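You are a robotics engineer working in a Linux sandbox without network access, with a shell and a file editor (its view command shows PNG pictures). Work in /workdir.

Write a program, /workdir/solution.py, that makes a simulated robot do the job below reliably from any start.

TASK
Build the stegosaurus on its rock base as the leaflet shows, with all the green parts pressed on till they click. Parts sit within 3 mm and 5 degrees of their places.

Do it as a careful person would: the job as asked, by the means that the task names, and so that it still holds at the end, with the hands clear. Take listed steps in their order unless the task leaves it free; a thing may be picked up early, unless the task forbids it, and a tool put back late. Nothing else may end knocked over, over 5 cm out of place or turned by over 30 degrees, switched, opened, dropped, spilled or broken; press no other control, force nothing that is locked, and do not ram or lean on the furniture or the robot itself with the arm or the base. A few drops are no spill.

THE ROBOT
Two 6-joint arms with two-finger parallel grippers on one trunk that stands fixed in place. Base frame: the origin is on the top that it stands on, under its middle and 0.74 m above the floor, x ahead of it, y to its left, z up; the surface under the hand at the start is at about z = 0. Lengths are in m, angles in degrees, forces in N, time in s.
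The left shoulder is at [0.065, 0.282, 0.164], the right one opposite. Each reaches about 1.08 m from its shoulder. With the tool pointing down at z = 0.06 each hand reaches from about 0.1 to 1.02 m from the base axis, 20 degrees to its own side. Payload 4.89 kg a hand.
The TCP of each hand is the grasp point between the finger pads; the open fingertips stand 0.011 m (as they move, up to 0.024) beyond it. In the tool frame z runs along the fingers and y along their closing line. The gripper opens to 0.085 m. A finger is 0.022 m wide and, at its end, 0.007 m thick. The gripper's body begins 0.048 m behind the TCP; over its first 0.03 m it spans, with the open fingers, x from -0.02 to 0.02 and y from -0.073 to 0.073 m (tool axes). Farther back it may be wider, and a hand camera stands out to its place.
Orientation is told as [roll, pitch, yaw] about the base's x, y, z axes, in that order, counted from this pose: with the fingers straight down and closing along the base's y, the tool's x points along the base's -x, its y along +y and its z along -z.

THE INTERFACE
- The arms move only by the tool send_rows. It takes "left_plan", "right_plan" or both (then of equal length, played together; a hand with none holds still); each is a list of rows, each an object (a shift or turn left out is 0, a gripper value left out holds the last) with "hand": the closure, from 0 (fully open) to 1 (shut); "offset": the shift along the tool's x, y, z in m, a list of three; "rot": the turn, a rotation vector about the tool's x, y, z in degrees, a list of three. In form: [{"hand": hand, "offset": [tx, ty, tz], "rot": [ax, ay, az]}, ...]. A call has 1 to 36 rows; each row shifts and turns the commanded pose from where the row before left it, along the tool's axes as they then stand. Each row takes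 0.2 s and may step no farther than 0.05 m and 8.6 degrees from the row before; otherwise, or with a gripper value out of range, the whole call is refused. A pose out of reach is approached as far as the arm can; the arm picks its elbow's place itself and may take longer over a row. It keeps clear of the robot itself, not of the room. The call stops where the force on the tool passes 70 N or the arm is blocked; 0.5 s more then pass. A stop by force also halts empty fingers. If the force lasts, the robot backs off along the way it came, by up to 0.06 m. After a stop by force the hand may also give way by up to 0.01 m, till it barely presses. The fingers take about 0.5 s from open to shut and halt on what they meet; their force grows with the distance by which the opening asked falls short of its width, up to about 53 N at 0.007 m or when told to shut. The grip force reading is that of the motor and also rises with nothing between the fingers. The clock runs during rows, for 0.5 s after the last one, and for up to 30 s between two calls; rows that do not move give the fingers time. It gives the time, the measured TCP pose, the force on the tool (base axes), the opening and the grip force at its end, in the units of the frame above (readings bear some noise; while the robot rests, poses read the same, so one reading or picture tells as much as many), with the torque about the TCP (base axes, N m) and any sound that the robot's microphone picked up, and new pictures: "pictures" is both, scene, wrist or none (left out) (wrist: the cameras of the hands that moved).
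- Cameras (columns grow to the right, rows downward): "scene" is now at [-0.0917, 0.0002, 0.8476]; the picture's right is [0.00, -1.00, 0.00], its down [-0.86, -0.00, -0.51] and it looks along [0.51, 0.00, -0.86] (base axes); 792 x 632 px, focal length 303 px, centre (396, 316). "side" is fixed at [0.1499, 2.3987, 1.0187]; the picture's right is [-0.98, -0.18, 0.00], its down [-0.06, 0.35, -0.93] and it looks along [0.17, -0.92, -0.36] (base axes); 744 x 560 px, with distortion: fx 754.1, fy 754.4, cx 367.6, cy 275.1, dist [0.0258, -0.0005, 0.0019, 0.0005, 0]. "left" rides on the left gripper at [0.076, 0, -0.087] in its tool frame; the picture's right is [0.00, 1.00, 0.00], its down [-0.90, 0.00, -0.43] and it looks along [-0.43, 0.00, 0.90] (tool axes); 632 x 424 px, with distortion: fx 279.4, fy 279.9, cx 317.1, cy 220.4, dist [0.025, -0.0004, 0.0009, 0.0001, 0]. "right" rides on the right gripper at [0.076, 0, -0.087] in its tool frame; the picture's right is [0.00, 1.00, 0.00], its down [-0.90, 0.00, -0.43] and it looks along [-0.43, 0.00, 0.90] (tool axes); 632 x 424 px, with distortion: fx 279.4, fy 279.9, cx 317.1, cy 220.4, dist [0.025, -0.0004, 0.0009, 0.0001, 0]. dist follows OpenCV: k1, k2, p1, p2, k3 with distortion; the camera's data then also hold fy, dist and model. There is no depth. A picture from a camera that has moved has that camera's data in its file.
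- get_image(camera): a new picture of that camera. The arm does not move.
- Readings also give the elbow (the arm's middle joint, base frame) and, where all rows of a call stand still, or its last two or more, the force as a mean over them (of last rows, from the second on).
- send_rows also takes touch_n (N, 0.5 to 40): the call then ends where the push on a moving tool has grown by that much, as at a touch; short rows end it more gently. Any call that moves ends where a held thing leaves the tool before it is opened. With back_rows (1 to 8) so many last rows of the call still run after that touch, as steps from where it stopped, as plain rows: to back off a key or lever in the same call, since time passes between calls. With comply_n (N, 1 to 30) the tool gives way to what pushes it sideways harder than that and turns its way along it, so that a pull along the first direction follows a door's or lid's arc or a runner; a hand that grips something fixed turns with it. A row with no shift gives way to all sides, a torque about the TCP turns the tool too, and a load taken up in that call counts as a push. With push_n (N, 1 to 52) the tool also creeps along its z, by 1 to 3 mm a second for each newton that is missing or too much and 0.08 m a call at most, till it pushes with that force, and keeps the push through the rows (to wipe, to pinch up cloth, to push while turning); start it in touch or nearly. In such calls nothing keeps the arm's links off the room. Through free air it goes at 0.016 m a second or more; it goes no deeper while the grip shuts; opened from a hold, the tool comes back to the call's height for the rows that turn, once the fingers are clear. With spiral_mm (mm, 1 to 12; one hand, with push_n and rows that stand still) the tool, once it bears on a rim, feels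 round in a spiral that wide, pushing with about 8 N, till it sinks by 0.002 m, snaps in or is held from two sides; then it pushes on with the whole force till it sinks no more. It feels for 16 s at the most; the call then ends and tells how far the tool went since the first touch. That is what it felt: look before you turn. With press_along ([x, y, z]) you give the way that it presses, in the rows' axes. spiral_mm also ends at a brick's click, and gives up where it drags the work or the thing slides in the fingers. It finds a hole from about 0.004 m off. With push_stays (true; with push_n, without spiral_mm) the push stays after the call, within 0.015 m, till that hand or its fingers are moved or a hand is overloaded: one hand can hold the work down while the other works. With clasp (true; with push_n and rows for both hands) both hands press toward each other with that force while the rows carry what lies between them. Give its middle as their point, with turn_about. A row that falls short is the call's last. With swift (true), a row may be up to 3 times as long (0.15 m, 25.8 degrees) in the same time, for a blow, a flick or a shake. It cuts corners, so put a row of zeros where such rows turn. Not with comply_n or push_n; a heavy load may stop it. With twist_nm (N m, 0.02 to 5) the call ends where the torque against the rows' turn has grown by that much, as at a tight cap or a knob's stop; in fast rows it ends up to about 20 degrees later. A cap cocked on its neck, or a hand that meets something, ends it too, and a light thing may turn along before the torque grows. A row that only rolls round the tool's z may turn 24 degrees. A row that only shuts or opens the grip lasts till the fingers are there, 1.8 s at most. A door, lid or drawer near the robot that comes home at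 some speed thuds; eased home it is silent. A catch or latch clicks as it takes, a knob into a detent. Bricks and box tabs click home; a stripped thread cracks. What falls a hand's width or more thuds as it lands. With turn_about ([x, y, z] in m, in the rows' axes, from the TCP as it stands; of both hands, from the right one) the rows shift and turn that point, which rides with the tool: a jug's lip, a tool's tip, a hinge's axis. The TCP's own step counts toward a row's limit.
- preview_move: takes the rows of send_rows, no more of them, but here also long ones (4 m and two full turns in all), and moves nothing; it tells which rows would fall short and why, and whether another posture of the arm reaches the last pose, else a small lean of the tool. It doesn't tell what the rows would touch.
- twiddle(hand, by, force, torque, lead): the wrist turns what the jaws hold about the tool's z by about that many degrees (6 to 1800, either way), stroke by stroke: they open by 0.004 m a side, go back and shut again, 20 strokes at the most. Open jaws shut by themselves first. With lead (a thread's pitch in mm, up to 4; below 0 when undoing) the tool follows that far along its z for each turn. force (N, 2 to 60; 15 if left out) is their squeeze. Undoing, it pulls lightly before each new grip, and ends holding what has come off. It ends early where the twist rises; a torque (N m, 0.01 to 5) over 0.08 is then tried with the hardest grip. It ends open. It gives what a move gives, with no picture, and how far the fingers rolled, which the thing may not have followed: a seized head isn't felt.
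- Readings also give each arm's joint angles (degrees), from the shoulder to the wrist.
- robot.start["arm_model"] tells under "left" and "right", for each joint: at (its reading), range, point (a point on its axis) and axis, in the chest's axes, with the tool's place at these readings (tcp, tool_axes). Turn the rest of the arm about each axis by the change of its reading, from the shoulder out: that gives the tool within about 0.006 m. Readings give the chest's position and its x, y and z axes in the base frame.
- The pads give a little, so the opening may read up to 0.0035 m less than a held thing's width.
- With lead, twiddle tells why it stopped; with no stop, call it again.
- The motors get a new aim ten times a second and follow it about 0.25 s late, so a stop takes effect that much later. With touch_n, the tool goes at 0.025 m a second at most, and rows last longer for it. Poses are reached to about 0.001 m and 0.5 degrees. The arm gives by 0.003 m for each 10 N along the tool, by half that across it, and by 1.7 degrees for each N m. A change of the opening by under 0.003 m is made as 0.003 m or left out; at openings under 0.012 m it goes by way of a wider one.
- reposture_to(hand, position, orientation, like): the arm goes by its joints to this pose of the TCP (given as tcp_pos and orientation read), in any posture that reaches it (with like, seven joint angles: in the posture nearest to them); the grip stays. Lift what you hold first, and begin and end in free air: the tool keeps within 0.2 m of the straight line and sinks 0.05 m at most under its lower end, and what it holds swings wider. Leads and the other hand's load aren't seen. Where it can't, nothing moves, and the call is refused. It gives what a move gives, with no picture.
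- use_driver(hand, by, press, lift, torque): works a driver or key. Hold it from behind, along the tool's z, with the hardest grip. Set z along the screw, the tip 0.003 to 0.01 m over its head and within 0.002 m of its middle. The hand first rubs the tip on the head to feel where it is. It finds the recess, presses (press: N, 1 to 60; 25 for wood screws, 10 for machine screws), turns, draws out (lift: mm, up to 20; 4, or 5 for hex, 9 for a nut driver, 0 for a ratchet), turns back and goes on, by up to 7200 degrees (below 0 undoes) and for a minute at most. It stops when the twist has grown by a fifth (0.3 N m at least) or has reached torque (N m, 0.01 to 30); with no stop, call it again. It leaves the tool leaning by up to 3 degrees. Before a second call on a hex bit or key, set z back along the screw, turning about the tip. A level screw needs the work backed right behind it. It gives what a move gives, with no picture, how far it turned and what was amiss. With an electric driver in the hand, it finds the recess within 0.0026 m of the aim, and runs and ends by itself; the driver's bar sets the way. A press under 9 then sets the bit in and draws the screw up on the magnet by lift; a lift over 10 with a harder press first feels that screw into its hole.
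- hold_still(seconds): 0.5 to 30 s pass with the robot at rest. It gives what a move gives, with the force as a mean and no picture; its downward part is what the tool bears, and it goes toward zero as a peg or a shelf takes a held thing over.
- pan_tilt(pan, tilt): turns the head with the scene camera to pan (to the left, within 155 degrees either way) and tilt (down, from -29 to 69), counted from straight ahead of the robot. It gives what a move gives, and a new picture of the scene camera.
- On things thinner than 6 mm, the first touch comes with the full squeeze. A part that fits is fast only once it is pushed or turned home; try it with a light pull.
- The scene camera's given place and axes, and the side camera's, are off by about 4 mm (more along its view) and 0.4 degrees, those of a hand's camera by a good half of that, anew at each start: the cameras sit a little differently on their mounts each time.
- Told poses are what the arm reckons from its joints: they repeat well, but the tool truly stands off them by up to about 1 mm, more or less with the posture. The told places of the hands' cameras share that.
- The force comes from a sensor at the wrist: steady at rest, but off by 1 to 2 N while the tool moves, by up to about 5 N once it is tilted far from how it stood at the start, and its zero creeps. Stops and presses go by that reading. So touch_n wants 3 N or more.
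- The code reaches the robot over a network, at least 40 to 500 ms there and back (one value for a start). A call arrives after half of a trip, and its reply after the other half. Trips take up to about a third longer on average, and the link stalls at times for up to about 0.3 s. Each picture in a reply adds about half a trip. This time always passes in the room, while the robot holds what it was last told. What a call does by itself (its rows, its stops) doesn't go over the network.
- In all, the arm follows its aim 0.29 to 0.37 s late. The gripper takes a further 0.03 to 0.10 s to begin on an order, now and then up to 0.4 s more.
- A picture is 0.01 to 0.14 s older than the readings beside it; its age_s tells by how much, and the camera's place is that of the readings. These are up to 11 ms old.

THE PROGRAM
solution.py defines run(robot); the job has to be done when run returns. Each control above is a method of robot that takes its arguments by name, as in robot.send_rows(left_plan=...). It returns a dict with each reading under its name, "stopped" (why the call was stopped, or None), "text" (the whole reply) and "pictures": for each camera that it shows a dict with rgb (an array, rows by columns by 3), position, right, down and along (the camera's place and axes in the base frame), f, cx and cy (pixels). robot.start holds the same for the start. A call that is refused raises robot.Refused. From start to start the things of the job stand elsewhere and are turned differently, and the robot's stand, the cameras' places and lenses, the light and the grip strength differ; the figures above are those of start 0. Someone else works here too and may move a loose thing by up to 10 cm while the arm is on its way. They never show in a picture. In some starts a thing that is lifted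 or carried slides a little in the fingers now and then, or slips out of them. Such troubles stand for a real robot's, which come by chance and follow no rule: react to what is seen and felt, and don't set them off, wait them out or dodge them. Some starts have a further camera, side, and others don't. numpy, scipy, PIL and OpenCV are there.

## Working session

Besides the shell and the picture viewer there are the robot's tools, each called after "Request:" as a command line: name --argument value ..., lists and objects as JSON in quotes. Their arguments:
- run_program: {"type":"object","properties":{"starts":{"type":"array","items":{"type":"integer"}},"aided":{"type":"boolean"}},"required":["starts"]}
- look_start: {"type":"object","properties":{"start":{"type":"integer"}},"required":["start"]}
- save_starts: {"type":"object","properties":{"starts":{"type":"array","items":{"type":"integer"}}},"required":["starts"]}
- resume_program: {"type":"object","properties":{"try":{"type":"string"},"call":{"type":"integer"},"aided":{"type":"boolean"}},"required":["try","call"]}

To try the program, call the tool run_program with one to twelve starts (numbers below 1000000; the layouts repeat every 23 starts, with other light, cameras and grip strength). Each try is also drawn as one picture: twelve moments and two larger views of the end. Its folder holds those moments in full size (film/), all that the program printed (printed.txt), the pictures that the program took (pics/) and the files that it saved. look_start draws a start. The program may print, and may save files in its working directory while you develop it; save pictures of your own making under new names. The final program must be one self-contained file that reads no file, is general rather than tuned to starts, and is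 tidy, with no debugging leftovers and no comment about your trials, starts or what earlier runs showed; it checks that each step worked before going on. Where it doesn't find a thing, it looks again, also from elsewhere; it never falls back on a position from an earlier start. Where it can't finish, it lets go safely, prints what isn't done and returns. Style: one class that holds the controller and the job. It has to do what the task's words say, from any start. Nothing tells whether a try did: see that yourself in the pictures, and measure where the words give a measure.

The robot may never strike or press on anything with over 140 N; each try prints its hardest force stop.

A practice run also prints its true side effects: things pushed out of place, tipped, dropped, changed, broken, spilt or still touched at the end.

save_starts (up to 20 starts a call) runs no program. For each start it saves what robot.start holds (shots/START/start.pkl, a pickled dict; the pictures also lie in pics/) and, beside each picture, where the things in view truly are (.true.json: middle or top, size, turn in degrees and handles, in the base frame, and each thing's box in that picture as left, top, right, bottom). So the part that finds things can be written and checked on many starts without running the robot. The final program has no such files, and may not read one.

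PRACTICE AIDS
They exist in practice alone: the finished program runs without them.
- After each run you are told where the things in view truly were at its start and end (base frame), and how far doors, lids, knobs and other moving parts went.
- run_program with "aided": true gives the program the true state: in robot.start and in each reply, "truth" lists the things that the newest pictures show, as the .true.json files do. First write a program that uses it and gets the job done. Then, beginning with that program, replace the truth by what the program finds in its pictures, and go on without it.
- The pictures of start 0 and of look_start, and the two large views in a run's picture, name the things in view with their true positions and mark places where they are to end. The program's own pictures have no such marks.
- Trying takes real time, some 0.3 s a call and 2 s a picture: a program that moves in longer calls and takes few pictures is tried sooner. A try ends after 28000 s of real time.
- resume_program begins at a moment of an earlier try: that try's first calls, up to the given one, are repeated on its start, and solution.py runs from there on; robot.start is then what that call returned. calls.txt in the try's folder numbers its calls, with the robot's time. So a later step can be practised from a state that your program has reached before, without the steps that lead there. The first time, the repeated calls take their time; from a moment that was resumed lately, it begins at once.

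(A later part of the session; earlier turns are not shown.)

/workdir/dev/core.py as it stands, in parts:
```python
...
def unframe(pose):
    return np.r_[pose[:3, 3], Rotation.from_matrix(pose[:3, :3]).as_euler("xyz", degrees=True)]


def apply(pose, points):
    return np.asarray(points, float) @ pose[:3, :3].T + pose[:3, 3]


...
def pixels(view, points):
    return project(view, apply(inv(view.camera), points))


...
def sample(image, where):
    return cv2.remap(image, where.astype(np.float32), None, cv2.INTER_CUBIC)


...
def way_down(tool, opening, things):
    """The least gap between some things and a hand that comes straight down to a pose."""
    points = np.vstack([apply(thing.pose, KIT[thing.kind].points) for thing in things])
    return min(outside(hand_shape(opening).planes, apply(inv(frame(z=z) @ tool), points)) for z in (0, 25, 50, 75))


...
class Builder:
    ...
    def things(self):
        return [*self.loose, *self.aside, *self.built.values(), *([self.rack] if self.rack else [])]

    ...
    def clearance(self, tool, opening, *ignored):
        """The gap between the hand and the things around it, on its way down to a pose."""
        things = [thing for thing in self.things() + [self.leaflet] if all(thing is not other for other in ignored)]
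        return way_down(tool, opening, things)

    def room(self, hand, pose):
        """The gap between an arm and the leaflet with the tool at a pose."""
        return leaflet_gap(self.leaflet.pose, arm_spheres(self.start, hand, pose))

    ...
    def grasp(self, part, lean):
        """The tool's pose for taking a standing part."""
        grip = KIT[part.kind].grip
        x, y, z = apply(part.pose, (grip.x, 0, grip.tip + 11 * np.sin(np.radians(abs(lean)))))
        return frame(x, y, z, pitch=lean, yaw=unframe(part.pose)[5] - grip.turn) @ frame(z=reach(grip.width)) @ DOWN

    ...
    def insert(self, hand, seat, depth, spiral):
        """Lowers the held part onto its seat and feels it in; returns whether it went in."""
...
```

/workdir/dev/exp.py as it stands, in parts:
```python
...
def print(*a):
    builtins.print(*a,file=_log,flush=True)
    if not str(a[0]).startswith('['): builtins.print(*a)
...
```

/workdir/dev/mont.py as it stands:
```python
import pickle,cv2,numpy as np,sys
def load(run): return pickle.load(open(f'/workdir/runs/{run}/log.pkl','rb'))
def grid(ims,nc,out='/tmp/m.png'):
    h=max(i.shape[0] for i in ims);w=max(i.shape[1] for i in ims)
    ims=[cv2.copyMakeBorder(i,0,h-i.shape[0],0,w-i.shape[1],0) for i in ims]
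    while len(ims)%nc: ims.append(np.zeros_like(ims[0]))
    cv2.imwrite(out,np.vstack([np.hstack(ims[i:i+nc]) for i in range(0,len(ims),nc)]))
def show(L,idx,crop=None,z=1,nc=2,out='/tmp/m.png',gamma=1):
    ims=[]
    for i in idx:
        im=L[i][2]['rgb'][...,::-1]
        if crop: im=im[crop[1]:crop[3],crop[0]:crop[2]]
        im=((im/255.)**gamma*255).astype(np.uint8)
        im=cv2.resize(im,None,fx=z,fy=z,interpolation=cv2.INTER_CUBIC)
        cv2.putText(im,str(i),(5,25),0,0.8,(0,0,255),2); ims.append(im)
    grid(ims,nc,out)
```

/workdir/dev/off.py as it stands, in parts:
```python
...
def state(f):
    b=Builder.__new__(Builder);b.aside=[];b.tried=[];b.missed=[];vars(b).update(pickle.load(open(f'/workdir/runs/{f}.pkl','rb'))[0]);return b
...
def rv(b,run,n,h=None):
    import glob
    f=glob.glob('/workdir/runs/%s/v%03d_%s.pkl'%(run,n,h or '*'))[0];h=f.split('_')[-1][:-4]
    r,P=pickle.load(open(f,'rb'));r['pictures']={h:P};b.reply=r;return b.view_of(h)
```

```bash
cd /workdir; cat dev/tail.py; cat dev/exp.py; cat dev/off.py; cat dev/crop.py; cat /tmp/ed.py; cat /tmp/t11.py; ls runs | tail -15
```

```text
import pickle, time, warnings
np.set_printoptions(suppress=True,precision=2,linewidth=170)
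class Rec:
    def __init__(s,r,n=0): s._r=r; s.n=n; s.start=r.start; s.Refused=r.Refused
    def __getattr__(s,k):
        f=getattr(s._r,k)
        def g(**a):
            s.n+=1; return f(**a)
        return g
class Dev(Builder):
    quiet=0; seat=np.eye(4)
    def say(s,*a): print('[%d %.0f]'%(s.robot.n,s.reply['time']),*a)
    def fit(s,thing,views,spread,radii=(5,3,2),calibrate=False):
        p0=thing.pose; r=super().fit(thing,views,spread,radii,calibrate)
        if not s.quiet and spread[0]!=.5 and spread[3]<8: s.say('  fit',thing.kind,'held' if thing is s.held[views[0].hand] else 'agree' if spread[0]==.3 else '','%.2f'%r,unframe(thing.pose),'d',unframe(inv(p0)@thing.pose),unframe(s.mount_error[views[0].hand]) if calibrate else '')
        return r
    def fit_best(s,thing,views,spread,*a,**k):
        q=s.quiet; s.quiet=1; p0=thing.pose; r=super().fit_best(thing,views,spread,*a,**k); s.quiet=q
        if not q: s.say('  best',thing.kind,'held' if thing is s.held[views[0].hand] else '','%.2f'%r,unframe(thing.pose),'d',unframe(inv(p0)@thing.pose))
        return r
    def take_stock(s,v):
        s.quiet=1; super().take_stock(v); s.quiet=0
        s.say('  stock','; '.join('%s %s %.2f r%d'%(t.kind,unframe(t.pose)[[0,1,5]].round(),t.share,t.range) for t in s.loose))
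    def send(s,hand,rows,**o):
        try: return super().send(hand,rows,**o)
        finally:
            extra=[l for l in s.reply['text'].split('\n') if not l.startswith(('stops so far','left_','right_','time','chest','head pan','left joints','right joints'))]
            if extra: s.say('  TEXT',hand,' | '.join(extra))
    def push(s,hand,force,seconds,**o):
        r=super().push(hand,force,seconds,**o)
        d=unframe(inv(s.seat)@s.tool(hand)@s.held[hand].pose) if s.held[hand] else unframe(s.tool(hand)@DOWN)
        s.say('  ','spiral' if 'spiral_mm' in o else 'push',hand,force,d,'F',s.reply[hand+'_wrist_force'],'open %.1f'%s.opening(hand)); return r
    def insert(s,hand,seat,*a): s.seat=seat; return super().insert(hand,seat,*a)
    def choose_grasp(s,*a):
        r=super().choose_grasp(*a); s.say('  grasp',r,r and 'gap %.1f'%s.clearance(s.grasp(a[1],r[0]),r[1],a[1])); return r
    def rock(s,hand):
        super().rock(hand); s.say('  ','rock',hand,18,unframe(inv(s.seat)@s.tool(hand)@s.held[hand].pose),'F',s.reply[hand+'_wrist_force'],'open %.1f'%s.opening(hand))
    def put_aside(s,h): s.say('  ASIDE',s.stray.kind,unframe(s.stray.pose)); super().put_aside(h)
    def shove(s,h,a,b): s.say('  SHOVE',h,unframe(a@DOWN),unframe(b@DOWN)); super().shove(h,a,b); s.say('  set',unframe(s.stray.pose))
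    def choose_pinch(s,part,hands):
        r=super().choose_pinch(part,hands); r and s.say('  PINCH',r[0],unframe(part.pose),'tool',unframe(r[1]@DOWN),r[2],'hold',unframe(inv(part.pose)@r[1]@DOWN)); return r
    def fit_stray(s,v,spot):
        s.quiet=1; r=super().fit_stray(v,spot); s.quiet=0; s.say('  STRAY',s.stray.kind,spot,'%.2f'%r,unframe(s.stray.pose),v[0].hand,'mid',middle(s.stray)); return r
    def hand_over(s,*a): s.say('  HANDOVER'); super().hand_over(*a); s.say('  handed')
    def set_down(s,h): s.say('  SETDOWN',h); super().set_down(h); s.say('  set',unframe(s.stray.pose))
    def stand_up(s,h): s.save('stand_%d'%s.robot.n); s.say('  STANDUP'); super().stand_up(h)
    def close_on(s,h,kind,g,w):
        try: super().close_on(h,kind,g,w)
        finally: s.say('  closed',h,'w',w,'open %.1f'%s.opening(h),'off',unframe(inv(g)@s.tool(h)))
    def slide_leaflet(s,g): s.say('SLIDE',unframe(s.leaflet.pose),unframe(g)); super().slide_leaflet(g)
    def view_of(s,name):
        v=super().view_of(name)
        pickle.dump(({k:x for k,x in s.reply.items() if k!='pictures'},s.reply['pictures'][name]),open('v%03d_%s.pkl'%(s.robot.n,name),'wb'))
        return v
    def persist(s,name,*a):
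        s.save(name); s.say('=====',name); super().persist(name,*a)
    def save(s,name):
        d={k:v for k,v in vars(s).items() if k not in('robot','reply')}; d['start']={k:v for k,v in s.start.items() if k!='pictures'}
        pickle.dump((d,s.robot.n),open(name.replace(' ','_')+'.pkl','wb'))
    @classmethod
    def resume(c,robot,f):
        s=c.__new__(c); d,n=pickle.load(open('/workdir/runs/'+f+'.pkl','rb')); s.aside=[]; s.tried=[]; s.missed=[]; vars(s).update(d); s.robot=Rec(robot,n); s.reply=robot.start; return s
import builtins
_log=open('log.txt','w')
def print(*a):
    builtins.print(*a,file=_log,flush=True)
    if not str(a[0]).startswith('['): builtins.print(*a)
def run(robot):
    t=time.time(); b=Dev(Rec(robot)); b.run(); print('real %.0f s'%(time.time()-t))
# offline helpers
import sys,json,pickle,time; sys.path.insert(0,'/workdir/dev'); sys.path.insert(0,'/workdir')
from core import *
from mont import grid
np.set_printoptions(suppress=True,precision=2,linewidth=170)
def pic(run,n):
    j=json.load(open(f'/workdir/runs/{run}/pics/{n}.json'));j['rgb']=cv2.imread(f'/workdir/runs/{run}/pics/{n}.png')[...,::-1];return j
def state(f):
    b=Builder.__new__(Builder);b.aside=[];b.tried=[];b.missed=[];vars(b).update(pickle.load(open(f'/workdir/runs/{f}.pkl','rb'))[0]);return b
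def view(b,h,P,opening=85):
    u=unframe(camera_pose(P)@inv(b.mount[h])@DOWN);b.reply={'pictures':{h:P},h+'_opening':opening/1000,h+'_tcp_pos':u[:3]/1000,h+'_orientation':u[3:]};return b.view_of(h)
def draw(b,v,thing,size=420,gamma=.7):
    pose=v.tool@thing.pose if thing is b.held[v.hand] else thing.pose;m=KIT[thing.kind]
    ix=visible_edges(v,thing.kind,pose,b.blockers(v,thing,pose))[0];al=pixels(v,apply(pose,m.corners));al=np.clip(al,0,[632,424])
    c=(al.min(0)+al.max(0))/2;z=min(7,size/(np.ptp(al,axis=0).max()+16));A=np.array([[z,0,size/2-z*c[0]],[0,z,size/2-z*c[1]]])
    im=cv2.warpAffine(((np.clip(v.image[...,::-1],0,255)/255.)**gamma*255).astype(np.uint8),A,(size,size),flags=cv2.INTER_CUBIC)
    if len(ix):
        at=pixels(v,apply(pose,m.points[ix]));along=unit(pixels(v,apply(pose,m.points[ix]+.1*m.along[ix]))-at);q,n,w=find_edges(v,at,along,2);r=((at-q)*n).sum(1)
        for p,r,w in zip(at,r,w): cv2.circle(im,tuple(((A@[*p,1])*16).astype(int)),16,(255,0,0) if w<.15 else (255,255,255) if abs(r)<.6 else (0,0,255),-1,cv2.LINE_AA,4)
    return im
def rv(b,run,n,h=None):
    import glob
    f=glob.glob('/workdir/runs/%s/v%03d_%s.pkl'%(run,n,h or '*'))[0];h=f.split('_')[-1][:-4]
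    r,P=pickle.load(open(f,'rb'));r['pictures']={h:P};b.reply=r;return b.view_of(h)
import sys; sys.path.insert(0,'/workdir/dev')
from off import *
import glob
def crop(run,n,box=(246,170,386,330),z=3,gamma=.7):
    f=glob.glob('/workdir/runs/%s/v%03d_*.pkl'%(run,n))[0]; r,P=pickle.load(open(f,'rb'))
    im=P['rgb'][box[1]:box[3],box[0]:box[2],::-1]; im=cv2.resize(((im/255.)**gamma*255).astype(np.uint8),None,fx=z,fy=z,interpolation=cv2.INTER_CUBIC)
    cv2.putText(im,'%s %d'%(run[4:],n),(4,16),0,.5,(0,255,255),1); return im
if __name__=='__main__':
    run=sys.argv[1]; box=eval(sys.argv[2]); z=float(sys.argv[3]); ims=[crop(run,int(n),box,z) for n in sys.argv[4:]]
    cols=max(1,1500//ims[0].shape[1]); 
    while len(ims)%cols and len(ims)>cols: ims.append(ims[0]*0)
    cv2.imwrite('/tmp/m.png',np.vstack([np.hstack(ims[i:i+cols]) for i in range(0,len(ims),cols)]))
p='/workdir/dev/core.py'; s=open(p).read()
def rep(a,b,n=1):
    global s
    assert s.count(a)==n,(s.count(a),a)
    s=s.replace(a,b)
def between(a,b,new):
    global s
    i=s.index(a); j=s.index(b,i); s=s[:i]+new+s[j:]
def save(): open(p,'w').write(s)
import sys; sys.path.insert(0,'/workdir/dev')
from bench import *
R=pickle.load(open('/tmp/bench_a.pkl','rb'))
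R=[r for r in R if r['run']>'035' and r['share']>.6 and r['err']<3.5]+[dict(r,fit=np.array([287.45,-89.97,17.6,43.86,-2.03,85.67])) for r in R if r['run']=='035_start21' and r['n']==381]
def one(c):
    b,V=setup(c); b.refresh(V); b.reaches=lambda *a:True; p=b.stray; p.pose=frame(*c['fit']); p.view=V[0]; t=time.time()
    hands=V[0].hand,OTHER[V[0].hand]
    if b.ready_to_take(HAND[p.kind],p): out='ready'
    else:
        r=b.choose_pinch(p,hands)
        if r: hold=inv(p.pose)@r[1]; out='pinch '+('stand' if can_stand(hold,r[2]) else 'hand' if b.taking_grips(p.kind,hold,r[2]) else 'MOVE')
        else:
            try: h,a,z=b.choose_shove(p,hands); out='SHOVE %s %s -> %s'%(h,unframe(a@DOWN).round(),z[:2,3].round())
            except RuntimeError as e: out='NONE'
    return '%s %d %s %s: %s %.0fs'%(c['run'],c['n'],c['kind'],c['fit'].round(),out,time.time()-t)
L=Pool(2).map(one,R,1)
for l in L:
    if re.search('MOVE|SHOVE|NONE',l): print(re.sub(' +',' ',l))
print([ (k,sum(k in l for l in L)) for k in ('ready','pinch stand','pinch hand','MOVE','SHOVE','NONE')])
039_start67
039_start68
039_start76
040_start56
040_start70
040_start71
040_start72
040_start73
040_start74
040_start75
040_start76
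040_start77
040_start78
040_start79
040_start99
```

```bash
cd /workdir; ls runs/040_start99 | grep -v "^v[0-9]" | head -60; ls runs/040_start99/film; grep -v "fit rack" runs/040_start99/log.txt | head -80 | cut -c1-200
```

```text
back.pkl
belly.pkl
calls.txt
film
film.png
first_front_leg.pkl
first_hind_leg.pkl
front_orange_plate.pkl
head.pkl
hind_orange_plate.pkl
inner_spike.pkl
left_camera.pkl
log.txt
neck.pkl
outer_spike.pkl
pics
pink_neck_plate.pkl
pink_tail_plate.pkl
plaque.pkl
printed.txt
red_plate.pkl
right_camera.pkl
room_for_the_tail.pkl
second_front_leg.pkl
second_hind_leg.pkl
solution.py
stand_238.pkl
stand_575.pkl
stand_61.pkl
tail.pkl
yellow_neck_plate.pkl
yellow_tail_plate.pkl
00_0s.png
01_44s.png
02_86s.png
03_145s.png
04_213s.png
05_328s.png
06_457s.png
07_674s.png
08_792s.png
09_977s.png
10_1146s.png
11_1253s.png
[5 6]   best rack  0.91 [527.45 307.98  -2.94   0.26   0.16 -66.44] d [   1.84   -3.38   -2.94    0.26    0.16 -178.44]
[5 6]   best base  0.85 [497.81 -62.72   0.75  -0.08   0.17  71.43] d [-3.27  1.24  0.75 -0.08  0.17 -0.57]
[5 6]   stock thin leg [ 656. -130.   80.] 0.95 r599; tail [309. 192.  94.] 0.93 r422
[5 6]   stock tail [309. 192.  94.] 0.93 r422; thin leg [ 654. -134.   50.] 0.69 r483; thin leg [ 640. -249.  142.] 0.70 r465; thick leg [ 629. -319.  100.] 0.74 r466; head [ 421. -435.   64.] 0.83 r4
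[7 13]   stock tail [309. 192.  94.] 0.93 r422; thin leg [ 640. -249.  142.] 0.70 r465; thick leg [ 629. -319.  100.] 0.74 r466; back [ 433. -276.   71.] 0.85 r407; neck [ 315. -204.   92.] 0.87 r420;
[7 13] SLIDE [263. -93.   0.   0.   0.  93.] [272.75   7.65   0.     0.     0.    93.  ]
[27 48] ===== right camera
[31 54]   best base  0.71 [500.47 -63.33  -1.56   0.19  -0.14  71.34] d [ 0.27 -2.72 -1.56  0.19 -0.14 -0.09]
[32 58]   best base  0.78 [499.27 -62.59  -1.81  -0.49  -0.03  71.21] d [ 0.32  1.38 -0.25 -0.68  0.12 -0.13]
[33 61]   best base  0.68 [497.77 -63.44  -1.13  -0.31   0.24  71.07] d [-1.29  1.14  0.69  0.17  0.26 -0.14]
[34 64]   best base  0.79 [498.27 -64.66  -1.41   0.28  -0.14  71.28] d [-0.99 -0.87 -0.28  0.59 -0.38  0.21]
[35 67]   best base  0.67 [499.17 -65.38  -1.17   0.67   0.04  71.18] d [-0.39 -1.08  0.24  0.39  0.18 -0.1 ]
[35 67]   fit base  0.70 [499.15 -63.96  -0.51   0.09  -0.01  71.19] d [-0.04  0.07 -0.51  0.09 -0.01  0.01] [-0.38  1.68 -0.24  0.17 -0.2   0.04]
[35 67]   fit base agree 0.70 [499.23 -63.91  -0.74   0.15  -0.09  71.2 ] d [ 0.08 -0.06 -0.23  0.06 -0.07  0.01] 
[35 67]   fit base agree 0.77 [499.27 -63.85  -0.77  -0.19   0.03  71.09] d [ 0.14 -0.08 -0.26 -0.27  0.04 -0.1 ] 
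[35 67]   fit base agree 0.68 [499.18 -63.9   -0.56   0.04   0.21  71.14] d [ 0.06 -0.01 -0.05 -0.05  0.22 -0.05] 
[35 67]   fit base agree 0.79 [499.21 -63.98  -0.47   0.13  -0.04  71.15] d [-0.   -0.06  0.04  0.04 -0.03 -0.04] 
[35 67]   fit base agree 0.66 [499.02 -64.05  -0.5    0.31  -0.09  71.13] d [-0.12  0.09  0.01  0.22 -0.08 -0.05] 
[35 67] ===== left camera
[39 76]   best base  0.68 [496.9  -61.85  -1.63   0.68   0.82  71.23] d [ 1.27  2.81 -1.12  0.59  0.84  0.04]
[40 79]   best base  0.77 [500.45 -61.04  -1.92  -0.12   0.02  71.47] d [ 1.91 -3.1  -0.23 -0.81 -0.8   0.24]
[41 82]   best base  0.78 [501.33 -63.3   -3.49  -0.25   0.09  71.36] d [-1.87 -1.55 -1.57 -0.13  0.07 -0.11]
[42 86]   best base  0.80 [500.25 -66.57  -2.35  -0.1    0.05  71.53] d [-3.44 -0.03  1.13  0.15 -0.03  0.17]
[43 89]   best base  0.85 [497.48 -66.59  -2.88   0.39   0.02  71.48] d [-0.9   2.62 -0.52  0.49 -0.03 -0.05]
[43 89]   fit base  0.78 [498.81 -63.93  -0.09   0.01  -0.09  71.24] d [-0.08 -0.03 -0.09  0.01 -0.09 -0.24] [-1.1  -0.84 -3.57  0.08 -0.1   0.23]
[43 89]   fit base agree 0.79 [498.91 -63.99  -0.29   0.17   0.01  71.23] d [-0.03 -0.11 -0.2   0.16  0.1  -0.02] 
[43 89]   fit base agree 0.84 [498.78 -63.75   0.09  -0.16  -0.01  71.21] d [ 0.16  0.09  0.18 -0.18  0.08 -0.03] 
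[43 89]   fit base agree 0.78 [498.9  -63.73  -0.24  -0.06   0.01  71.17] d [ 0.22 -0.02 -0.15 -0.07  0.1  -0.08] 
[43 89]   fit base agree 0.80 [498.88 -63.77  -0.16   0.02  -0.11  71.29] d [ 0.17 -0.01 -0.07  0.01 -0.02  0.04] 
[43 89]   fit base agree 0.86 [498.75 -64.03  -0.07   0.22  -0.06  71.23] d [-0.11  0.03  0.01  0.21  0.03 -0.01] 
[43 89] ===== plaque
[46 95]   grasp (0, 19) gap 4.3
[48 101]   fit plaque  0.78 [593.85 226.02   5.05  -0.27  -0.57 113.72] d [ 0.48  0.62  0.93  0.16  0.05 -0.35] 
[48 101]   best plaque  0.81 [592.61 225.78   5.2    2.92  -0.37 114.05] d [0.28 1.23 0.15 3.19 0.2  0.33]
[48 101]   fit plaque agree 0.77 [593.76 226.15   5.14  -0.19  -0.55 113.57] d [ 0.15  0.03  0.08  0.07  0.02 -0.15] 
[51 105]   closed left w 5 open 4.8 off [ 0.19 -0.19  0.14 -0.2   0.2   0.12]
plaque, attempt 1: the plaque slipped out of the fingers
[61 116]   STANDUP
[68 128]   best base  0.78 [498.81 -64.4   -0.89  -0.44  -0.05  71.15] d [-0.45 -0.15 -0.8  -0.45  0.04 -0.09]
[68 128]   best rack  0.84 [525.83 307.37   0.38   0.01   0.12 -66.62] d [-1.43 -1.74  0.38  0.01  0.12  0.02]
[68 128]   STRAY plaque [545.    70.58  83.75] 0.88 [626.54 106.     0.97  89.56  -0.55 -77.46] left mid [614.73 103.37   1.06]
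[68 128]   fit plaque agree 0.95 [626.47 106.05   1.12  89.59  -0.54 -77.42] d [-0.06  0.15  0.06  0.03  0.03 -0.01] 
[68 128]   fit plaque agree 0.93 [626.4  105.9    0.87  89.52  -0.52 -77.55] d [ 0.07 -0.1   0.16 -0.04 -0.09 -0.03] 
[68 128]   fit plaque agree 0.92 [626.66 105.8    1.21  89.54  -0.57 -77.43] d [ 0.22  0.24 -0.08 -0.02  0.03  0.02] 
[71 137]   SHOVE left [635.71  77.17  27.34 -25.     0.     0.  ] [620.71 103.15  27.34 -25.     0.     0.  ]
[76 149]   set [611.73 131.72   0.97  89.56  -0.55 -77.46]
[83 162]   best base  0.81 [498.44 -65.    -0.14   0.09   0.33  71.23] d [-0.69  0.15  0.75  0.53  0.38  0.08]
[83 162]   best rack  0.63 [527.54 303.26   0.47  -0.16  -0.01 -66.42] d [ 4.45 -0.06  0.47 -0.16 -0.01  0.21]
[83 162]   STRAY plaque [599.92 129.09   1.06] 0.89 [614.31 126.39   2.25 -90.05  -0.01 102.29] left mid [602.49 123.81   2.24]
[83 162]   fit plaque agree 0.97 [614.58 126.39   2.19 -90.06   0.02 102.33] d [-0.06  0.06 -0.26 -0.01 -0.04  0.03] 
[83 162]   fit plaque agree 0.96 [614.11 126.39   2.15 -90.08  -0.04 102.28] d [ 0.04  0.1   0.2  -0.03  0.01 -0.02] 
[83 162]   fit plaque agree 0.93 [614.38 126.43   2.16 -90.05  -0.07 102.26] d [ 0.03  0.09 -0.07  0.    0.03 -0.06] 
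[86 169]   PINCH right [614.31 126.39   2.25 -90.05  -0.01 102.29] tool [ 591.06  121.32   23.26   -0.02   45.   -167.73] 52 hold [  0.   -21.04  23.78  -0.   -45.05  90.  ]
[90 181]   closed right w 52 open 51.9 off [ 0.36 -0.15 -0.12  0.09  0.1   0.19]
[91 182]   SETDOWN right
[95 192]   TEXT right stopped in row 11 (right hand): the force on the tool changed by as much as was asked; the commanded pose now lies on the row's line, as far along as the tool got
[96 194]    push right 1 [410.41 180.05   1.98  -0.05   0.07   0.04] F [0.5, 0.6, 1.9] open 51.9
[98 197]   set [410.41 180.05   1.98  -0.05   0.07   0.04]
[107 213]   best base  0.84 [498.72 -64.58   0.1    0.29   0.35  70.79] d [ 0.49 -0.13  0.25  0.2   0.02 -0.43]
[107 213]   best rack  0.82 [526.78 306.81   0.27   0.19  -0.06 -66.63] d [-3.56  0.72  0.27  0.19 -0.06 -0.21]
[107 213]   STRAY plaque [410.42 180.06  14.08] 0.83 [ 410.18  179.81    0.05   -0.02   -0.   -179.95] left mid [410.18 179.81  12.15]
[107 213]   fit plaque agree 0.84 [ 410.2   180.03   -0.12   -0.17   -0.01 -179.93] d [-0.02 -0.21 -0.17 -0.16 -0.01  0.02] 
[107 213]   fit plaque agree 0.87 [410.26 179.82  -0.02  -0.06  -0.05 179.93] d [-0.08 -0.   -0.07 -0.04 -0.04 -0.12] 
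[107 213]   fit plaque agree 0.88 [ 410.04  179.64   -0.15    0.12    0.05 -179.84] d [ 0.14  0.17 -0.2   0.14  0.05  0.11] 
[108 213]   grasp (0, 19) gap 63.8
[109 213]   grasp (0, 19) gap 63.8
[111 222]   fit plaque  0.89 [410.09 179.82   0.41  -0.37  -0.08   0.2 ] d [-0.08  0.01  0.36 -0.37 -0.08  0.15] 
[111 222]   fit plaque agree 0.95 [410.11 179.85   0.35  -0.35  -0.07   0.2 ] d [ 0.02  0.03 -0.06  0.02  0.01  0.01] 
[114 226]   closed left w 5 open 4.8 off [-0.22 -0.39  0.2  -0.3  -0.1   0.1 ]
[118 233]   fit plaque held 0.72 [  -1.27    0.87   35.04 -179.99   -0.22  178.17] d [ 1.53  0.73 -0.04  0.68  0.18  1.73] 
[118 233]   best base  0.69 [498.6  -63.77   0.11  -0.08   0.15  71.17] d [ 0.73  0.38  0.01 -0.37 -0.21  0.38]
[120 237]   TEXT left stopped in row 6 (left hand): the force on the tool changed by as much as was asked; the commanded pose now lies on the row's line, as far along as the tool got
[121 241]    push left 6 [-0.77 -0.12 14.08 -0.18  0.43  0.06] F [-1.4, 1.7, 7.0] open 4.8
[122 248]   TEXT left the left tool went since the first touch: [-0.0002, 0.0022, -0.0078] | stopped in row 3 (left hand): it sank and bears again, or is held from two sides; the commanded pose is now
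[122 248]    spiral left 8 [ 2.02  0.65  6.4  -0.92 -0.65  2.25] F [-0.3, 0.6, 1.1] open 4.8
[123 250]    push left 9 [ 1.68  0.43  6.29 -1.01 -0.34  2.15] F [-1.4, 1.9, 9.0] open 4.8
[124 252]    push left 1 [ 1.73  0.56  6.4  -0.92 -0.65  2.25] F [-0.4, -0.2, 0.5] open 4.8
[127 256]   best base  0.79 [498.77 -63.79  -0.39   0.12  -0.1   71.17] d [ 0.03 -0.16 -0.49  0.2  -0.24 -0.  ]
[127 256]   fit plaque  0.85 [543.   -78.26   5.51   0.09   0.13  71.25] d [ 0.59 -0.53 -0.49  0.09  0.13  0.09] 
[127 256] ===== first front leg
```

```bash
cd /workdir; grep -n "fit plaque  " runs/040_start70/log.txt | head -5 | cut -c1-120; ls runs/040_start70 | grep "^v0" | tr '\n' ' '; echo; ls runs/040_start99 | grep "^v[01]" | tr '\n' ' '; ls runs/040_start99/film runs/040_start99/pics | tail -5; cat start0/pics/*.true.json 2>/dev/null | head -5; ls shots/0 shots/0/pics
```

```text
81:[28 67]   fit plaque  0.70 [519.59 211.12   5.57  -0.3   -1.06  73.73] d [ 0.68  0.98  1.49  0.11  0.11 -0.62] 
92:[43 98]   fit plaque  0.88 [515.2  -73.79   5.28   0.06   0.1   71.23] d [ 1.16 -0.74 -0.72  0.06  0.1  -0.75] 
v001_scene.pkl v003_left.pkl v005_right.pkl v007_right.pkl v011_right.pkl v012_right.pkl v013_right.pkl v014_right.pkl v015_right.pkl v019_left.pkl v020_left.pkl v021_left.pkl v022_left.pkl v023_left.pkl v025_left.pkl v028_left.pkl v034_left.pkl v035_left.pkl v043_left.pkl v047_right.pkl v049_right.pkl v055_right.pkl v056_right.pkl v064_right.pkl v066_right.pkl v068_right.pkl v074_right.pkl v075_right.pkl v083_right.pkl v085_right.pkl v087_right.pkl v093_right.pkl v094_right.pkl 
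v001_scene.pkl v003_left.pkl v005_right.pkl v007_right.pkl v023_scene.pkl v025_left.pkl v027_right.pkl v031_right.pkl v032_right.pkl v033_right.pkl v034_right.pkl v035_right.pkl v039_left.pkl v040_left.pkl v041_left.pkl v042_left.pkl v043_left.pkl v045_left.pkl v048_left.pkl v064_left.pkl v066_left.pkl v068_left.pkl v079_left.pkl v081_left.pkl v083_left.pkl v103_left.pkl v105_left.pkl v107_left.pkl v111_left.pkl v117_left.pkl v118_left.pkl v127_left.pkl v131_right.pkl v133_right.pkl v139_right.pkl v140_right.pkl v148_right.pkl v150_right.pkl v152_right.pkl v158_right.pkl v159_right.pkl v174_right.pkl v175_right.pkl v177_right.pkl v179_right.pkl v185_right.pkl v186_right.pkl v194_right.pkl v196_right.pkl v198_right.pkl 694_scene.png
696_left.json
696_left.png
698_right.json
698_right.png
shots/0:
pics
start.pkl

shots/0/pics:
000_left.json
000_left.png
000_left.true.json
000_right.json
000_right.png
000_right.true.json
000_scene.json
000_scene.png
000_scene.true.json
000_side.json
000_side.png
000_side.true.json
```

```bash
cd /workdir; cat > /tmp/pl.py <<'E'
import sys; sys.path.insert(0,'/workdir/dev')
from off import *
def patch(run,n,st,pose,face):
    b=state(run+'/'+st); v=rv(b,run,n)
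    # rectify the plaque's face
    xs=np.linspace(-30,30,480); zs=np.linspace(28,4,192)
    if face>0: xs=-xs
    P=np.stack(np.meshgrid(xs,[face*2.5],zs,indexing='ij'),-1)[:,0].transpose(1,0,2)
    at=pixels(v,apply(pose,P)); im=sample(v.image,at)
    im=((np.clip(im[...,::-1],0,255)/255.)**.6*255).astype(np.uint8)
    eye=apply(inv(pose),v.camera[:3,3]); cv2.putText(im,'%s %d face %d eye %s'%(run[4:],n,face,eye.round()),(4,14),0,.45,(0,255,255),1); return im
ims=[]
for run,ns in (('040_start99',(127,139,140,158,159,175,177,179,185,186)),('040_start70',(43,55,56,64,66,68,74,75,93,94))):
    b=state(run+'/belly'); pose=b.built['plaque'].pose
    for n in ns:
        v=rv(b,run,n); eye=apply(inv(pose),v.camera[:3,3]); ims.append(patch(run,n,'belly',pose,np.sign(eye[1])))
cv2.imwrite('/tmp/m.png',np.vstack([np.hstack(ims[i:i+4]) for i in range(0,20,4)]))
E
python3 /tmp/pl.py; python3 -c "
import json
j=json.load(open('shots/0/pics/000_scene.true.json'))
print(json.dumps(j)[:3500])"
```

```text
{"time_s": 0.0, "things": [{"name": "rock base", "centre": [0.516, -0.071, 0.011], "size": [0.222, 0.12, 0.021], "yaw": 69.0, "tilt": 0, "foot_top_z": [0.0, 0.021], "box": [384, 272, 450, 310]}, {"name": "model belly", "centre": [0.529, -0.34, 0.016], "size": [0.172, 0.058, 0.031], "yaw": 89.0, "tilt": 0, "foot_top_z": [0.0, 0.031], "box": [470, 278, 523, 295]}, {"name": "red back plate", "centre": [0.563, 0.315, 0.03], "size": [0.036, 0.005, 0.049], "yaw": 100.0, "tilt": 0, "foot_top_z": [0.005, 0.054], "box": [299, 270, 309, 279]}, {"name": "orange back plate", "centre": [0.521, 0.206, 0.026], "size": [0.03, 0.005, 0.042], "yaw": 100.0, "tilt": 0, "foot_top_z": [0.005, 0.047], "box": [330, 281, 339, 289]}, {"name": "orange back plate", "centre": [0.496, 0.354, 0.026], "size": [0.03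, 0.005, 0.042], "yaw": 100.0, "tilt": 0, "foot_top_z": [0.005, 0.047], "box": [284, 287, 294, 295]}, {"name": "yellow back plate", "centre": [0.572, 0.266, 0.023], "size": [0.024, 0.005, 0.035], "yaw": 100.0, "tilt": 0, "foot_top_z": [0.005, 0.04], "box": [316, 270, 323, 277]}, {"name": "pink back plate", "centre": [0.504, 0.305, 0.02], "size": [0.019, 0.005, 0.03], "yaw": 100.0, "tilt": 0, "foot_top_z": [0.005, 0.035]}, {"name": "yellow back plate", "centre": [0.512, 0.256, 0.023], "size": [0.024, 0.005, 0.035], "yaw": 100.0, "tilt": 0, "foot_top_z": [0.005, 0.04], "box": [316, 285, 323, 291]}, {"name": "pink back plate", "centre": [0.555, 0.364, 0.02], "size": [0.019, 0.005, 0.03], "yaw": 100.0, "tilt": 0, "foot_top_z": [0.005, 0.035]}, {"name": "tail spike", "centre": [0.487, 0.404, 0.024], "size": [0.005, 0.034, 0.037], "yaw": 100.0, "tilt": 0, "foot_top_z": [0.005, 0.042]}, {"name": "tail spike", "centre": [0.547, 0.413, 0.024], "size": [0.005, 0.034, 0.037], "yaw": 100.0, "tilt": 0, "foot_top_z": [0.005, 0.042]}, {"name": "title plaque", "centre": [0.58, 0.216, 0.018], "size": [0.052, 0.005, 0.025], "yaw": 100.0, "tilt": 0, "foot_top_z": [0.005, 0.03], "box": [326, 270, 342, 276]}, {"name": "thin leg", "centre": [0.652, -0.187, 0.022], "size": [0.022, 0.017, 0.043], "yaw": 89.0, "tilt": 0, "foot_top_z": [0.0, 0.043], "box": [444, 252, 452, 263]}, {"name": "thin leg", "centre": [0.589, -0.277, 0.022], "size": [0.022, 0.017, 0.043], "yaw": 115.0, "tilt": 0, "foot_top_z": [0.0, 0.043], "box": [471, 266, 480, 277]}, {"name": "thick leg", "centre": [0.642, -0.277, 0.022], "size": [0.034, 0.02, 0.043], "yaw": 88.0, "tilt": 0, "foot_top_z": [0.0, 0.043], "box": [469, 254, 479, 266]}, {"name": "thick leg", "centre": [0.51, -0.467, 0.022], "size": [0.034, 0.02, 0.043], "yaw":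 90.0, "tilt": 0, "foot_top_z": [0.0, 0.043], "box": [529, 284, 542, 296]}]}
```

View /tmp/m.png

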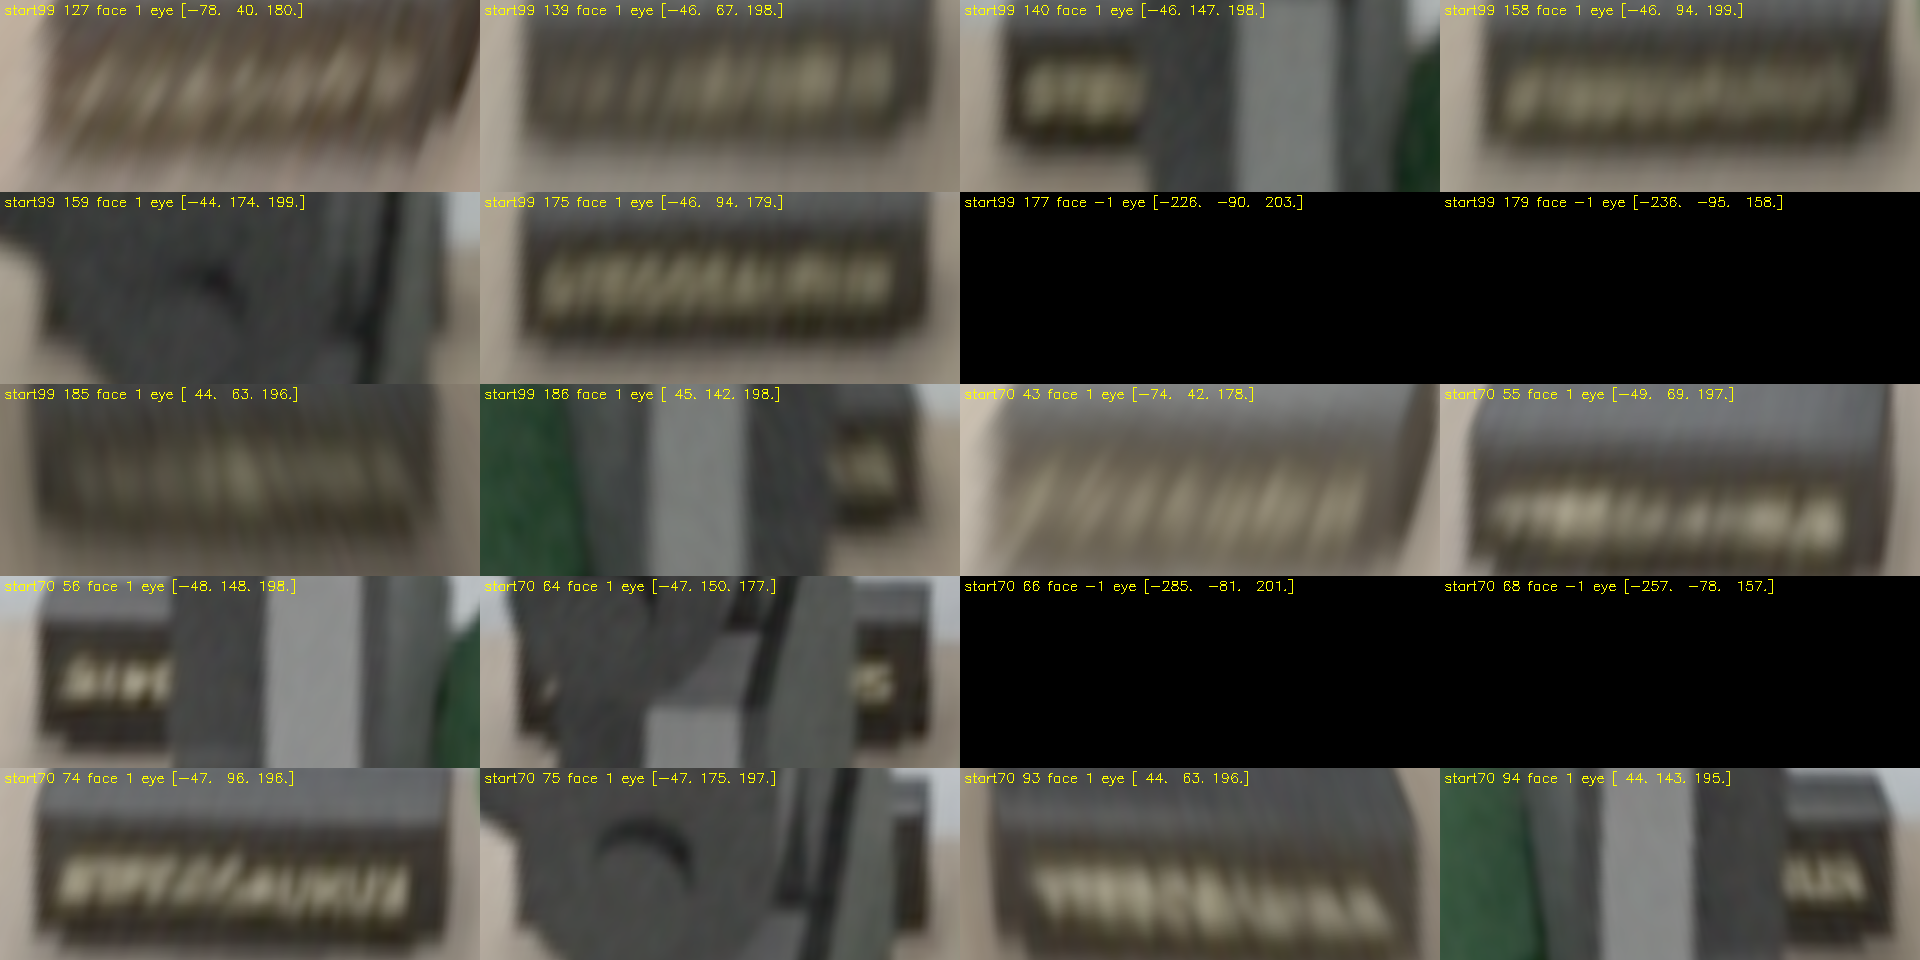

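```bash
cd /workdir; grep -v "fit rack" runs/040_start56/log.txt | awk '/===== neck/{f=1} f' | head -70 | cut -c1-260; grep SLIDE runs/040_start56/log.txt; cat > /tmp/t20.py <<'E'
import sys; sys.path.insert(0,'/workdir/dev')
from off import *
b=state('040_start56/stand_230')
print('leaflet',unframe(b.leaflet.pose),unframe(b.leaflet.home))
p=b.stray; print(p.kind,unframe(p.pose))
for t in b.things(): print(t.kind,unframe(t.pose))
for lean in (0,15,-15,30,-30,45,-45,60,-60):
    g=b.grasp(p,lean); print(lean,'clear %.1f'%b.clearance(g,44,p),'leaf only %.1f'%way_down(g,44,[b.leaflet]),'room %.1f'%b.room('right',g),'left room %.1f'%b.room('left',g))
E
python3 /tmp/t20.py
```

```text
[186 374] ===== neck
[190 382]   best back  0.72 [478.82 -59.76  74.74   0.09  -0.11  68.09] d [ 0.97 -0.22  0.74  0.09 -0.11 -0.94]
[192 387]    push left 8 [ 496.4  -16.1  127.9    0.1  -15.2 -111.8] F [-1.9, 2.0, 7.1] open 0.0
[193 389]    push left 25 [ 496.7  -16.2  127.8    0.2  -15.3 -111.9] F [-5.8, 3.8, 23.5] open 0.0
[195 393]   stock tail [389. 212.  88.] 0.90 r411; orange plate [463. 215.  80.] 0.94 r0; yellow plate [471. 264.  80.] 0.95 r0; yellow plate [531. 254.  80.] 0.89 r0; pink plate [480. 314.  80.] 0.94 r0; red plate [540. 303.  80.] 0.91 r0; orange plate [489. 
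[196 393]   grasp (0, 49) gap 3.7
[197 396]   fit neck  0.44 [ 271.08 -247.54    0.59    0.01    0.19   64.98] d [-0.09 -0.03  0.17  0.    0.09  0.02] 
[197 396]   fit neck agree 0.02 [ 271.06 -247.54    0.59    0.01    0.19   64.96] d [-0.01  0.02 -0.    0.    0.   -0.02] 
neck, attempt 1: the neck is no longer where it was
[208 417]   best back  0.75 [479.65 -60.18  75.01   0.13  -0.1   68.09] d [-0.07 -0.93  0.27  0.04  0.01  0.  ]
[210 422]    push left 8 [ 497.5  -16.1  127.8    0.   -15.2 -111.8] F [-1.5, 2.5, 7.1] open 0.0
[211 424]    push left 25 [ 497.8  -16.1  127.7    0.1  -15.3 -111.9] F [-6.0, 4.3, 25.6] open 0.0
[213 426]   stock tail [389. 212.  88.] 0.90 r411; orange plate [463. 215.  80.] 0.94 r0; yellow plate [471. 264.  80.] 0.95 r0; yellow plate [531. 254.  80.] 0.89 r0; pink plate [480. 314.  80.] 0.94 r0; red plate [540. 303.  80.] 0.91 r0; orange plate [489. 
[215 429]   stock tail [389. 212.  88.] 0.90 r411; orange plate [463. 215.  80.] 0.94 r0; yellow plate [471. 264.  80.] 0.95 r0; yellow plate [531. 254.  80.] 0.89 r0; pink plate [480. 314.  80.] 0.94 r0; red plate [540. 303.  80.] 0.91 r0; orange plate [489. 
[217 435]   stock tail [389. 212.  88.] 0.90 r411; orange plate [463. 215.  80.] 0.94 r0; yellow plate [471. 264.  80.] 0.95 r0; yellow plate [531. 254.  80.] 0.89 r0; pink plate [480. 314.  80.] 0.94 r0; red plate [540. 303.  80.] 0.91 r0; orange plate [489. 
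[223 435]   grasp None None
neck, attempt 2: the neck cannot be taken as it stands
[230 451]   STANDUP
[237 465]   best base  0.77 [480.41 -58.16  -1.14  -0.59  -0.19  67.88] d [ 2.15  0.05 -1.14 -0.59 -0.19 -0.2 ]
[237 465]   best rack  0.00 [510.28 308.24   0.     0.     0.    79.86] d [ 0.  0.  0.  0.  0. -0.]
[237 465]   STRAY neck [ 203.45 -299.32   14.33] 0.76 [ 217.12 -267.1     0.11    0.02    0.11   66.07] right mid [ 203.08 -298.75   13.68]
[237 465]   fit neck agree 0.81 [ 217.18 -267.11    0.33    0.04    0.11   66.13] d [ 0.02 -0.05  0.22  0.02  0.    0.05] 
[237 465]   fit neck agree 0.78 [ 217.16 -267.09    0.42    0.07    0.13   65.89] d [ 0.02 -0.03  0.31  0.05  0.02 -0.18] 
[237 465]   fit neck agree 0.86 [ 217.46 -267.36    0.      0.05    0.28   65.95] d [-0.09 -0.41 -0.11  0.03  0.18 -0.12] 
[243 465]   grasp None None
neck, attempt 3: the fingers cannot get at the neck
[495 598]   STANDUP
[502 612]   best base  0.73 [480.27 -57.53  -1.12  -0.71  -0.27  67.95] d [ 0.53  0.37  0.02 -0.12 -0.07  0.07]
[502 612]   best rack  0.00 [510.28 308.24   0.     0.     0.    79.86] d [ 0.  0.  0.  0.  0. -0.]
[502 612]   STRAY neck [ 203.07 -298.77   13.61] 0.77 [ 217.11 -266.95    0.08    0.01    0.08   66.1 ] right mid [ 203.08 -298.61   13.63]
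[502 612]   fit neck agree 0.82 [ 217.2  -266.95    0.3     0.03    0.1    66.13] d [ 0.04 -0.09  0.22  0.03  0.02  0.02] 
[502 612]   fit neck agree 0.78 [ 217.13 -266.95    0.41    0.05    0.09   65.96] d [ 0.01 -0.02  0.34  0.04  0.   -0.14] 
[502 612]   fit neck agree 0.85 [ 217.34 -267.2     0.02    0.03    0.22   66.08] d [-0.13 -0.32 -0.05  0.02  0.13 -0.02] 
[508 612]   grasp None None
neck, attempt 4: the fingers cannot get at the neck
[760 748]   STANDUP
[767 762]   best base  0.71 [480.77 -57.6   -1.11  -0.75  -0.42  67.85] d [ 0.13 -0.49  0.   -0.04 -0.15 -0.11]
[767 762]   best rack  0.00 [510.28 308.24   0.     0.     0.    79.86] d [ 0.  0.  0.  0.  0. -0.]
[767 762]   STRAY neck [ 203.07 -298.63   13.58] 0.78 [ 217.11 -267.02    0.05    0.      0.1    66.03] right mid [ 203.04 -298.66   13.61]
[767 762]   fit neck agree 0.81 [ 217.24 -267.04    0.23    0.03    0.09   66.05] d [ 0.03 -0.12  0.18  0.03 -0.    0.03] 
[767 762]   fit neck agree 0.78 [ 217.07 -267.09    0.39    0.04    0.05   65.94] d [-0.09  0.01  0.34  0.04 -0.04 -0.09] 
[767 762]   fit neck agree 0.84 [ 217.32 -267.08    0.08    0.01    0.23   65.95] d [ 0.03 -0.22  0.03  0.    0.14 -0.07] 
[773 762]   grasp None None
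neck, attempt 5: the fingers cannot get at the neck
[1025 901]   STANDUP
[1032 915]   best base  0.75 [480.31 -57.76  -0.76  -0.76  -0.45  67.94] d [-0.32  0.36  0.36 -0.01 -0.04  0.09]
[1032 915]   best rack  0.00 [510.28 308.24   0.     0.     0.    79.86] d [ 0.  0.  0.  0.  0. -0.]
[1032 915]   STRAY neck [ 203.03 -298.68   13.55] 0.76 [ 217.04 -267.1     0.16    0.      0.12   66.05] right mid [ 202.99 -298.75   13.74]
[1032 915]   fit neck agree 0.81 [ 217.14 -267.15    0.32    0.03    0.11   66.1 ] d [-0.   -0.11  0.16  0.03 -0.02  0.05] 
[1032 915]   fit neck agree 0.78 [ 217.07 -267.01    0.56    0.08    0.11   65.95] d [ 0.09  0.02  0.4   0.07 -0.01 -0.1 ] 
[1032 915]   fit neck agree 0.86 [ 217.17 -267.34    0.2     0.02    0.26   65.99] d [-0.16 -0.21  0.04  0.01  0.14 -0.06] 
[1038 915]   grasp None None
neck, attempt 6: the fingers cannot get at the neck
[1290 1056]   STANDUP
[1297 1070]   best base  0.68 [480.66 -57.96  -0.48  -0.82  -0.44  67.83] d [-0.05 -0.41  0.27 -0.07  0.01 -0.11]
[1297 1070]   best rack  0.00 [510.28 308.24   0.     0.     0.    79.86] d [ 0.  0.  0.  0.  0. -0.]
[1297 1070]   STRAY neck [ 202.98 -298.77   13.66] 0.78 [ 217.35 -266.95    0.23   -0.01    0.14   65.96] right mid [ 203.25 -298.56   13.81]
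[1297 1070]   fit neck agree 0.81 [ 217.52 -266.96    0.43    0.01    0.13   66.01] d [ 0.05 -0.16  0.21  0.02 -0.01  0.05] 
[1297 1070]   fit neck agree 0.79 [ 217.36 -266.96    0.54    0.05    0.08   65.85] d [-0.01 -0.02  0.32  0.06 -0.06 -0.1 ] 
[1297 1070]   fit neck agree 0.84 [ 217.39 -267.05    0.35   -0.02    0.25   65.9 ] d [-0.08 -0.08  0.12 -0.01  0.11 -0.06] 
[1303 1070]   grasp None None
neck, attempt 7: the fingers cannot get at the neck
[1555 1211]   STANDUP
[1562 1225]   best base  0.73 [480.87 -57.9   -0.59  -0.93  -0.58  67.86] d [ 0.13 -0.17 -0.11 -0.11 -0.14  0.03]
[1562 1225]   best rack  0.00 [510.28 308.24   0.     0.     0.    79.86] d [ 0.  0.  0.  0.  0. -0.]
[1562 1225]   STRAY neck [ 203.24 -298.59   13.73] 0.76 [ 217.15 -266.94    0.16    0.01    0.1    66.07] right mid [ 203.11 -298.59   13.72]
[1562 1225]   fit neck agree 0.81 [ 217.18 -266.99    0.34    0.02    0.09   66.11] d [-0.03 -0.04  0.18  0.01 -0.01  0.04] 
[1562 1225]   fit neck agree 0.80 [ 217.22 -266.9     0.46    0.07    0.11   65.89] d [ 0.06 -0.05  0.3   0.06  0.   -0.18] 
[1562 1225]   fit neck agree 0.83 [ 217.43 -267.19    0.11    0.03    0.26   65.99] d [-0.12 -0.36 -0.04  0.02  0.15 -0.08] 
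[1568 1225]   grasp None None
[7 13] SLIDE [277.  29.   0.   0.   0.  98.] [308.1   23.27   0.     0.     0.    98.  ]
[2885 1969] SLIDE [300.  21.   0.   0.   0.  98.] [277.  29.   0.   0.   0.  98.]
leaflet [302.   21.    0.    0.    0.   97.5] [277.  29.   0.   0.   0.  98.]
neck [ 217.61 -267.74    0.74   -0.      0.15   65.84]
tail [389.17 211.83   0.15  -0.05   0.04  87.87]
orange plate [462.66 214.92   3.53   0.4   -0.82  79.69]
yellow plate [471.42 263.99   3.72   0.39  -0.17  79.75]
yellow plate [531.06 253.53   3.66   0.68  -0.21  79.75]
pink plate [480.25 313.73   3.79   0.24  -0.06  79.86]
red plate [539.69 303.24   3.75   0.67  -0.06  79.93]
orange plate [488.84 363.34   3.99   0.48   0.27  79.9 ]
pink plate [548.65 352.74   3.88   0.36   0.47  79.95]
spike [497.98 412.94   4.26  -0.57   0.17  79.5 ]
spike [557.48 402.38   4.13  -0.26   0.55  79.37]
head [ 418.05 -404.75    0.57   -0.03    0.05   95.6 ]
base [479.65 -60.18   0.     0.     0.    68.09]
plaque [522.33 -77.34   6.     0.     0.    68.09]
thin leg [ 475.38 -106.96   14.      0.      0.     68.09]
thin leg [450.33 -96.89  14.     0.     0.    68.09]
thick leg [514.07 -25.52  14.     0.     0.    68.09]
thick leg [478.82 -11.34  14.     0.     0.    68.09]
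belly [479.65 -60.18  50.     0.     0.    68.09]
back [479.65 -60.18  75.01   0.13  -0.1   68.09]
rack [510.28 308.24  -0.67   0.12  -0.15  79.86]
0 clear 13.3 leaf only 13.3 room 20.5 left room -55.0
15 clear -10.4 leaf only -10.4 room -18.6 left room -51.7
-15 clear 51.0 leaf only 51.0 room 47.9 left room -24.2
30 clear -25.8 leaf only -25.8 room -48.9 left room -48.5
-30 clear 63.7 leaf only 63.7 room 34.4 left room 26.1
45 clear -36.0 leaf only -36.0 room -45.9 left room -45.6
-45 clear 64.5 leaf only 64.5 room -57.0 left room -5.9
60 clear -25.8 leaf only -25.8 room -50.3 left room -61.2
-60 clear 63.0 leaf only 63.0 room -38.6 left room -35.0
```

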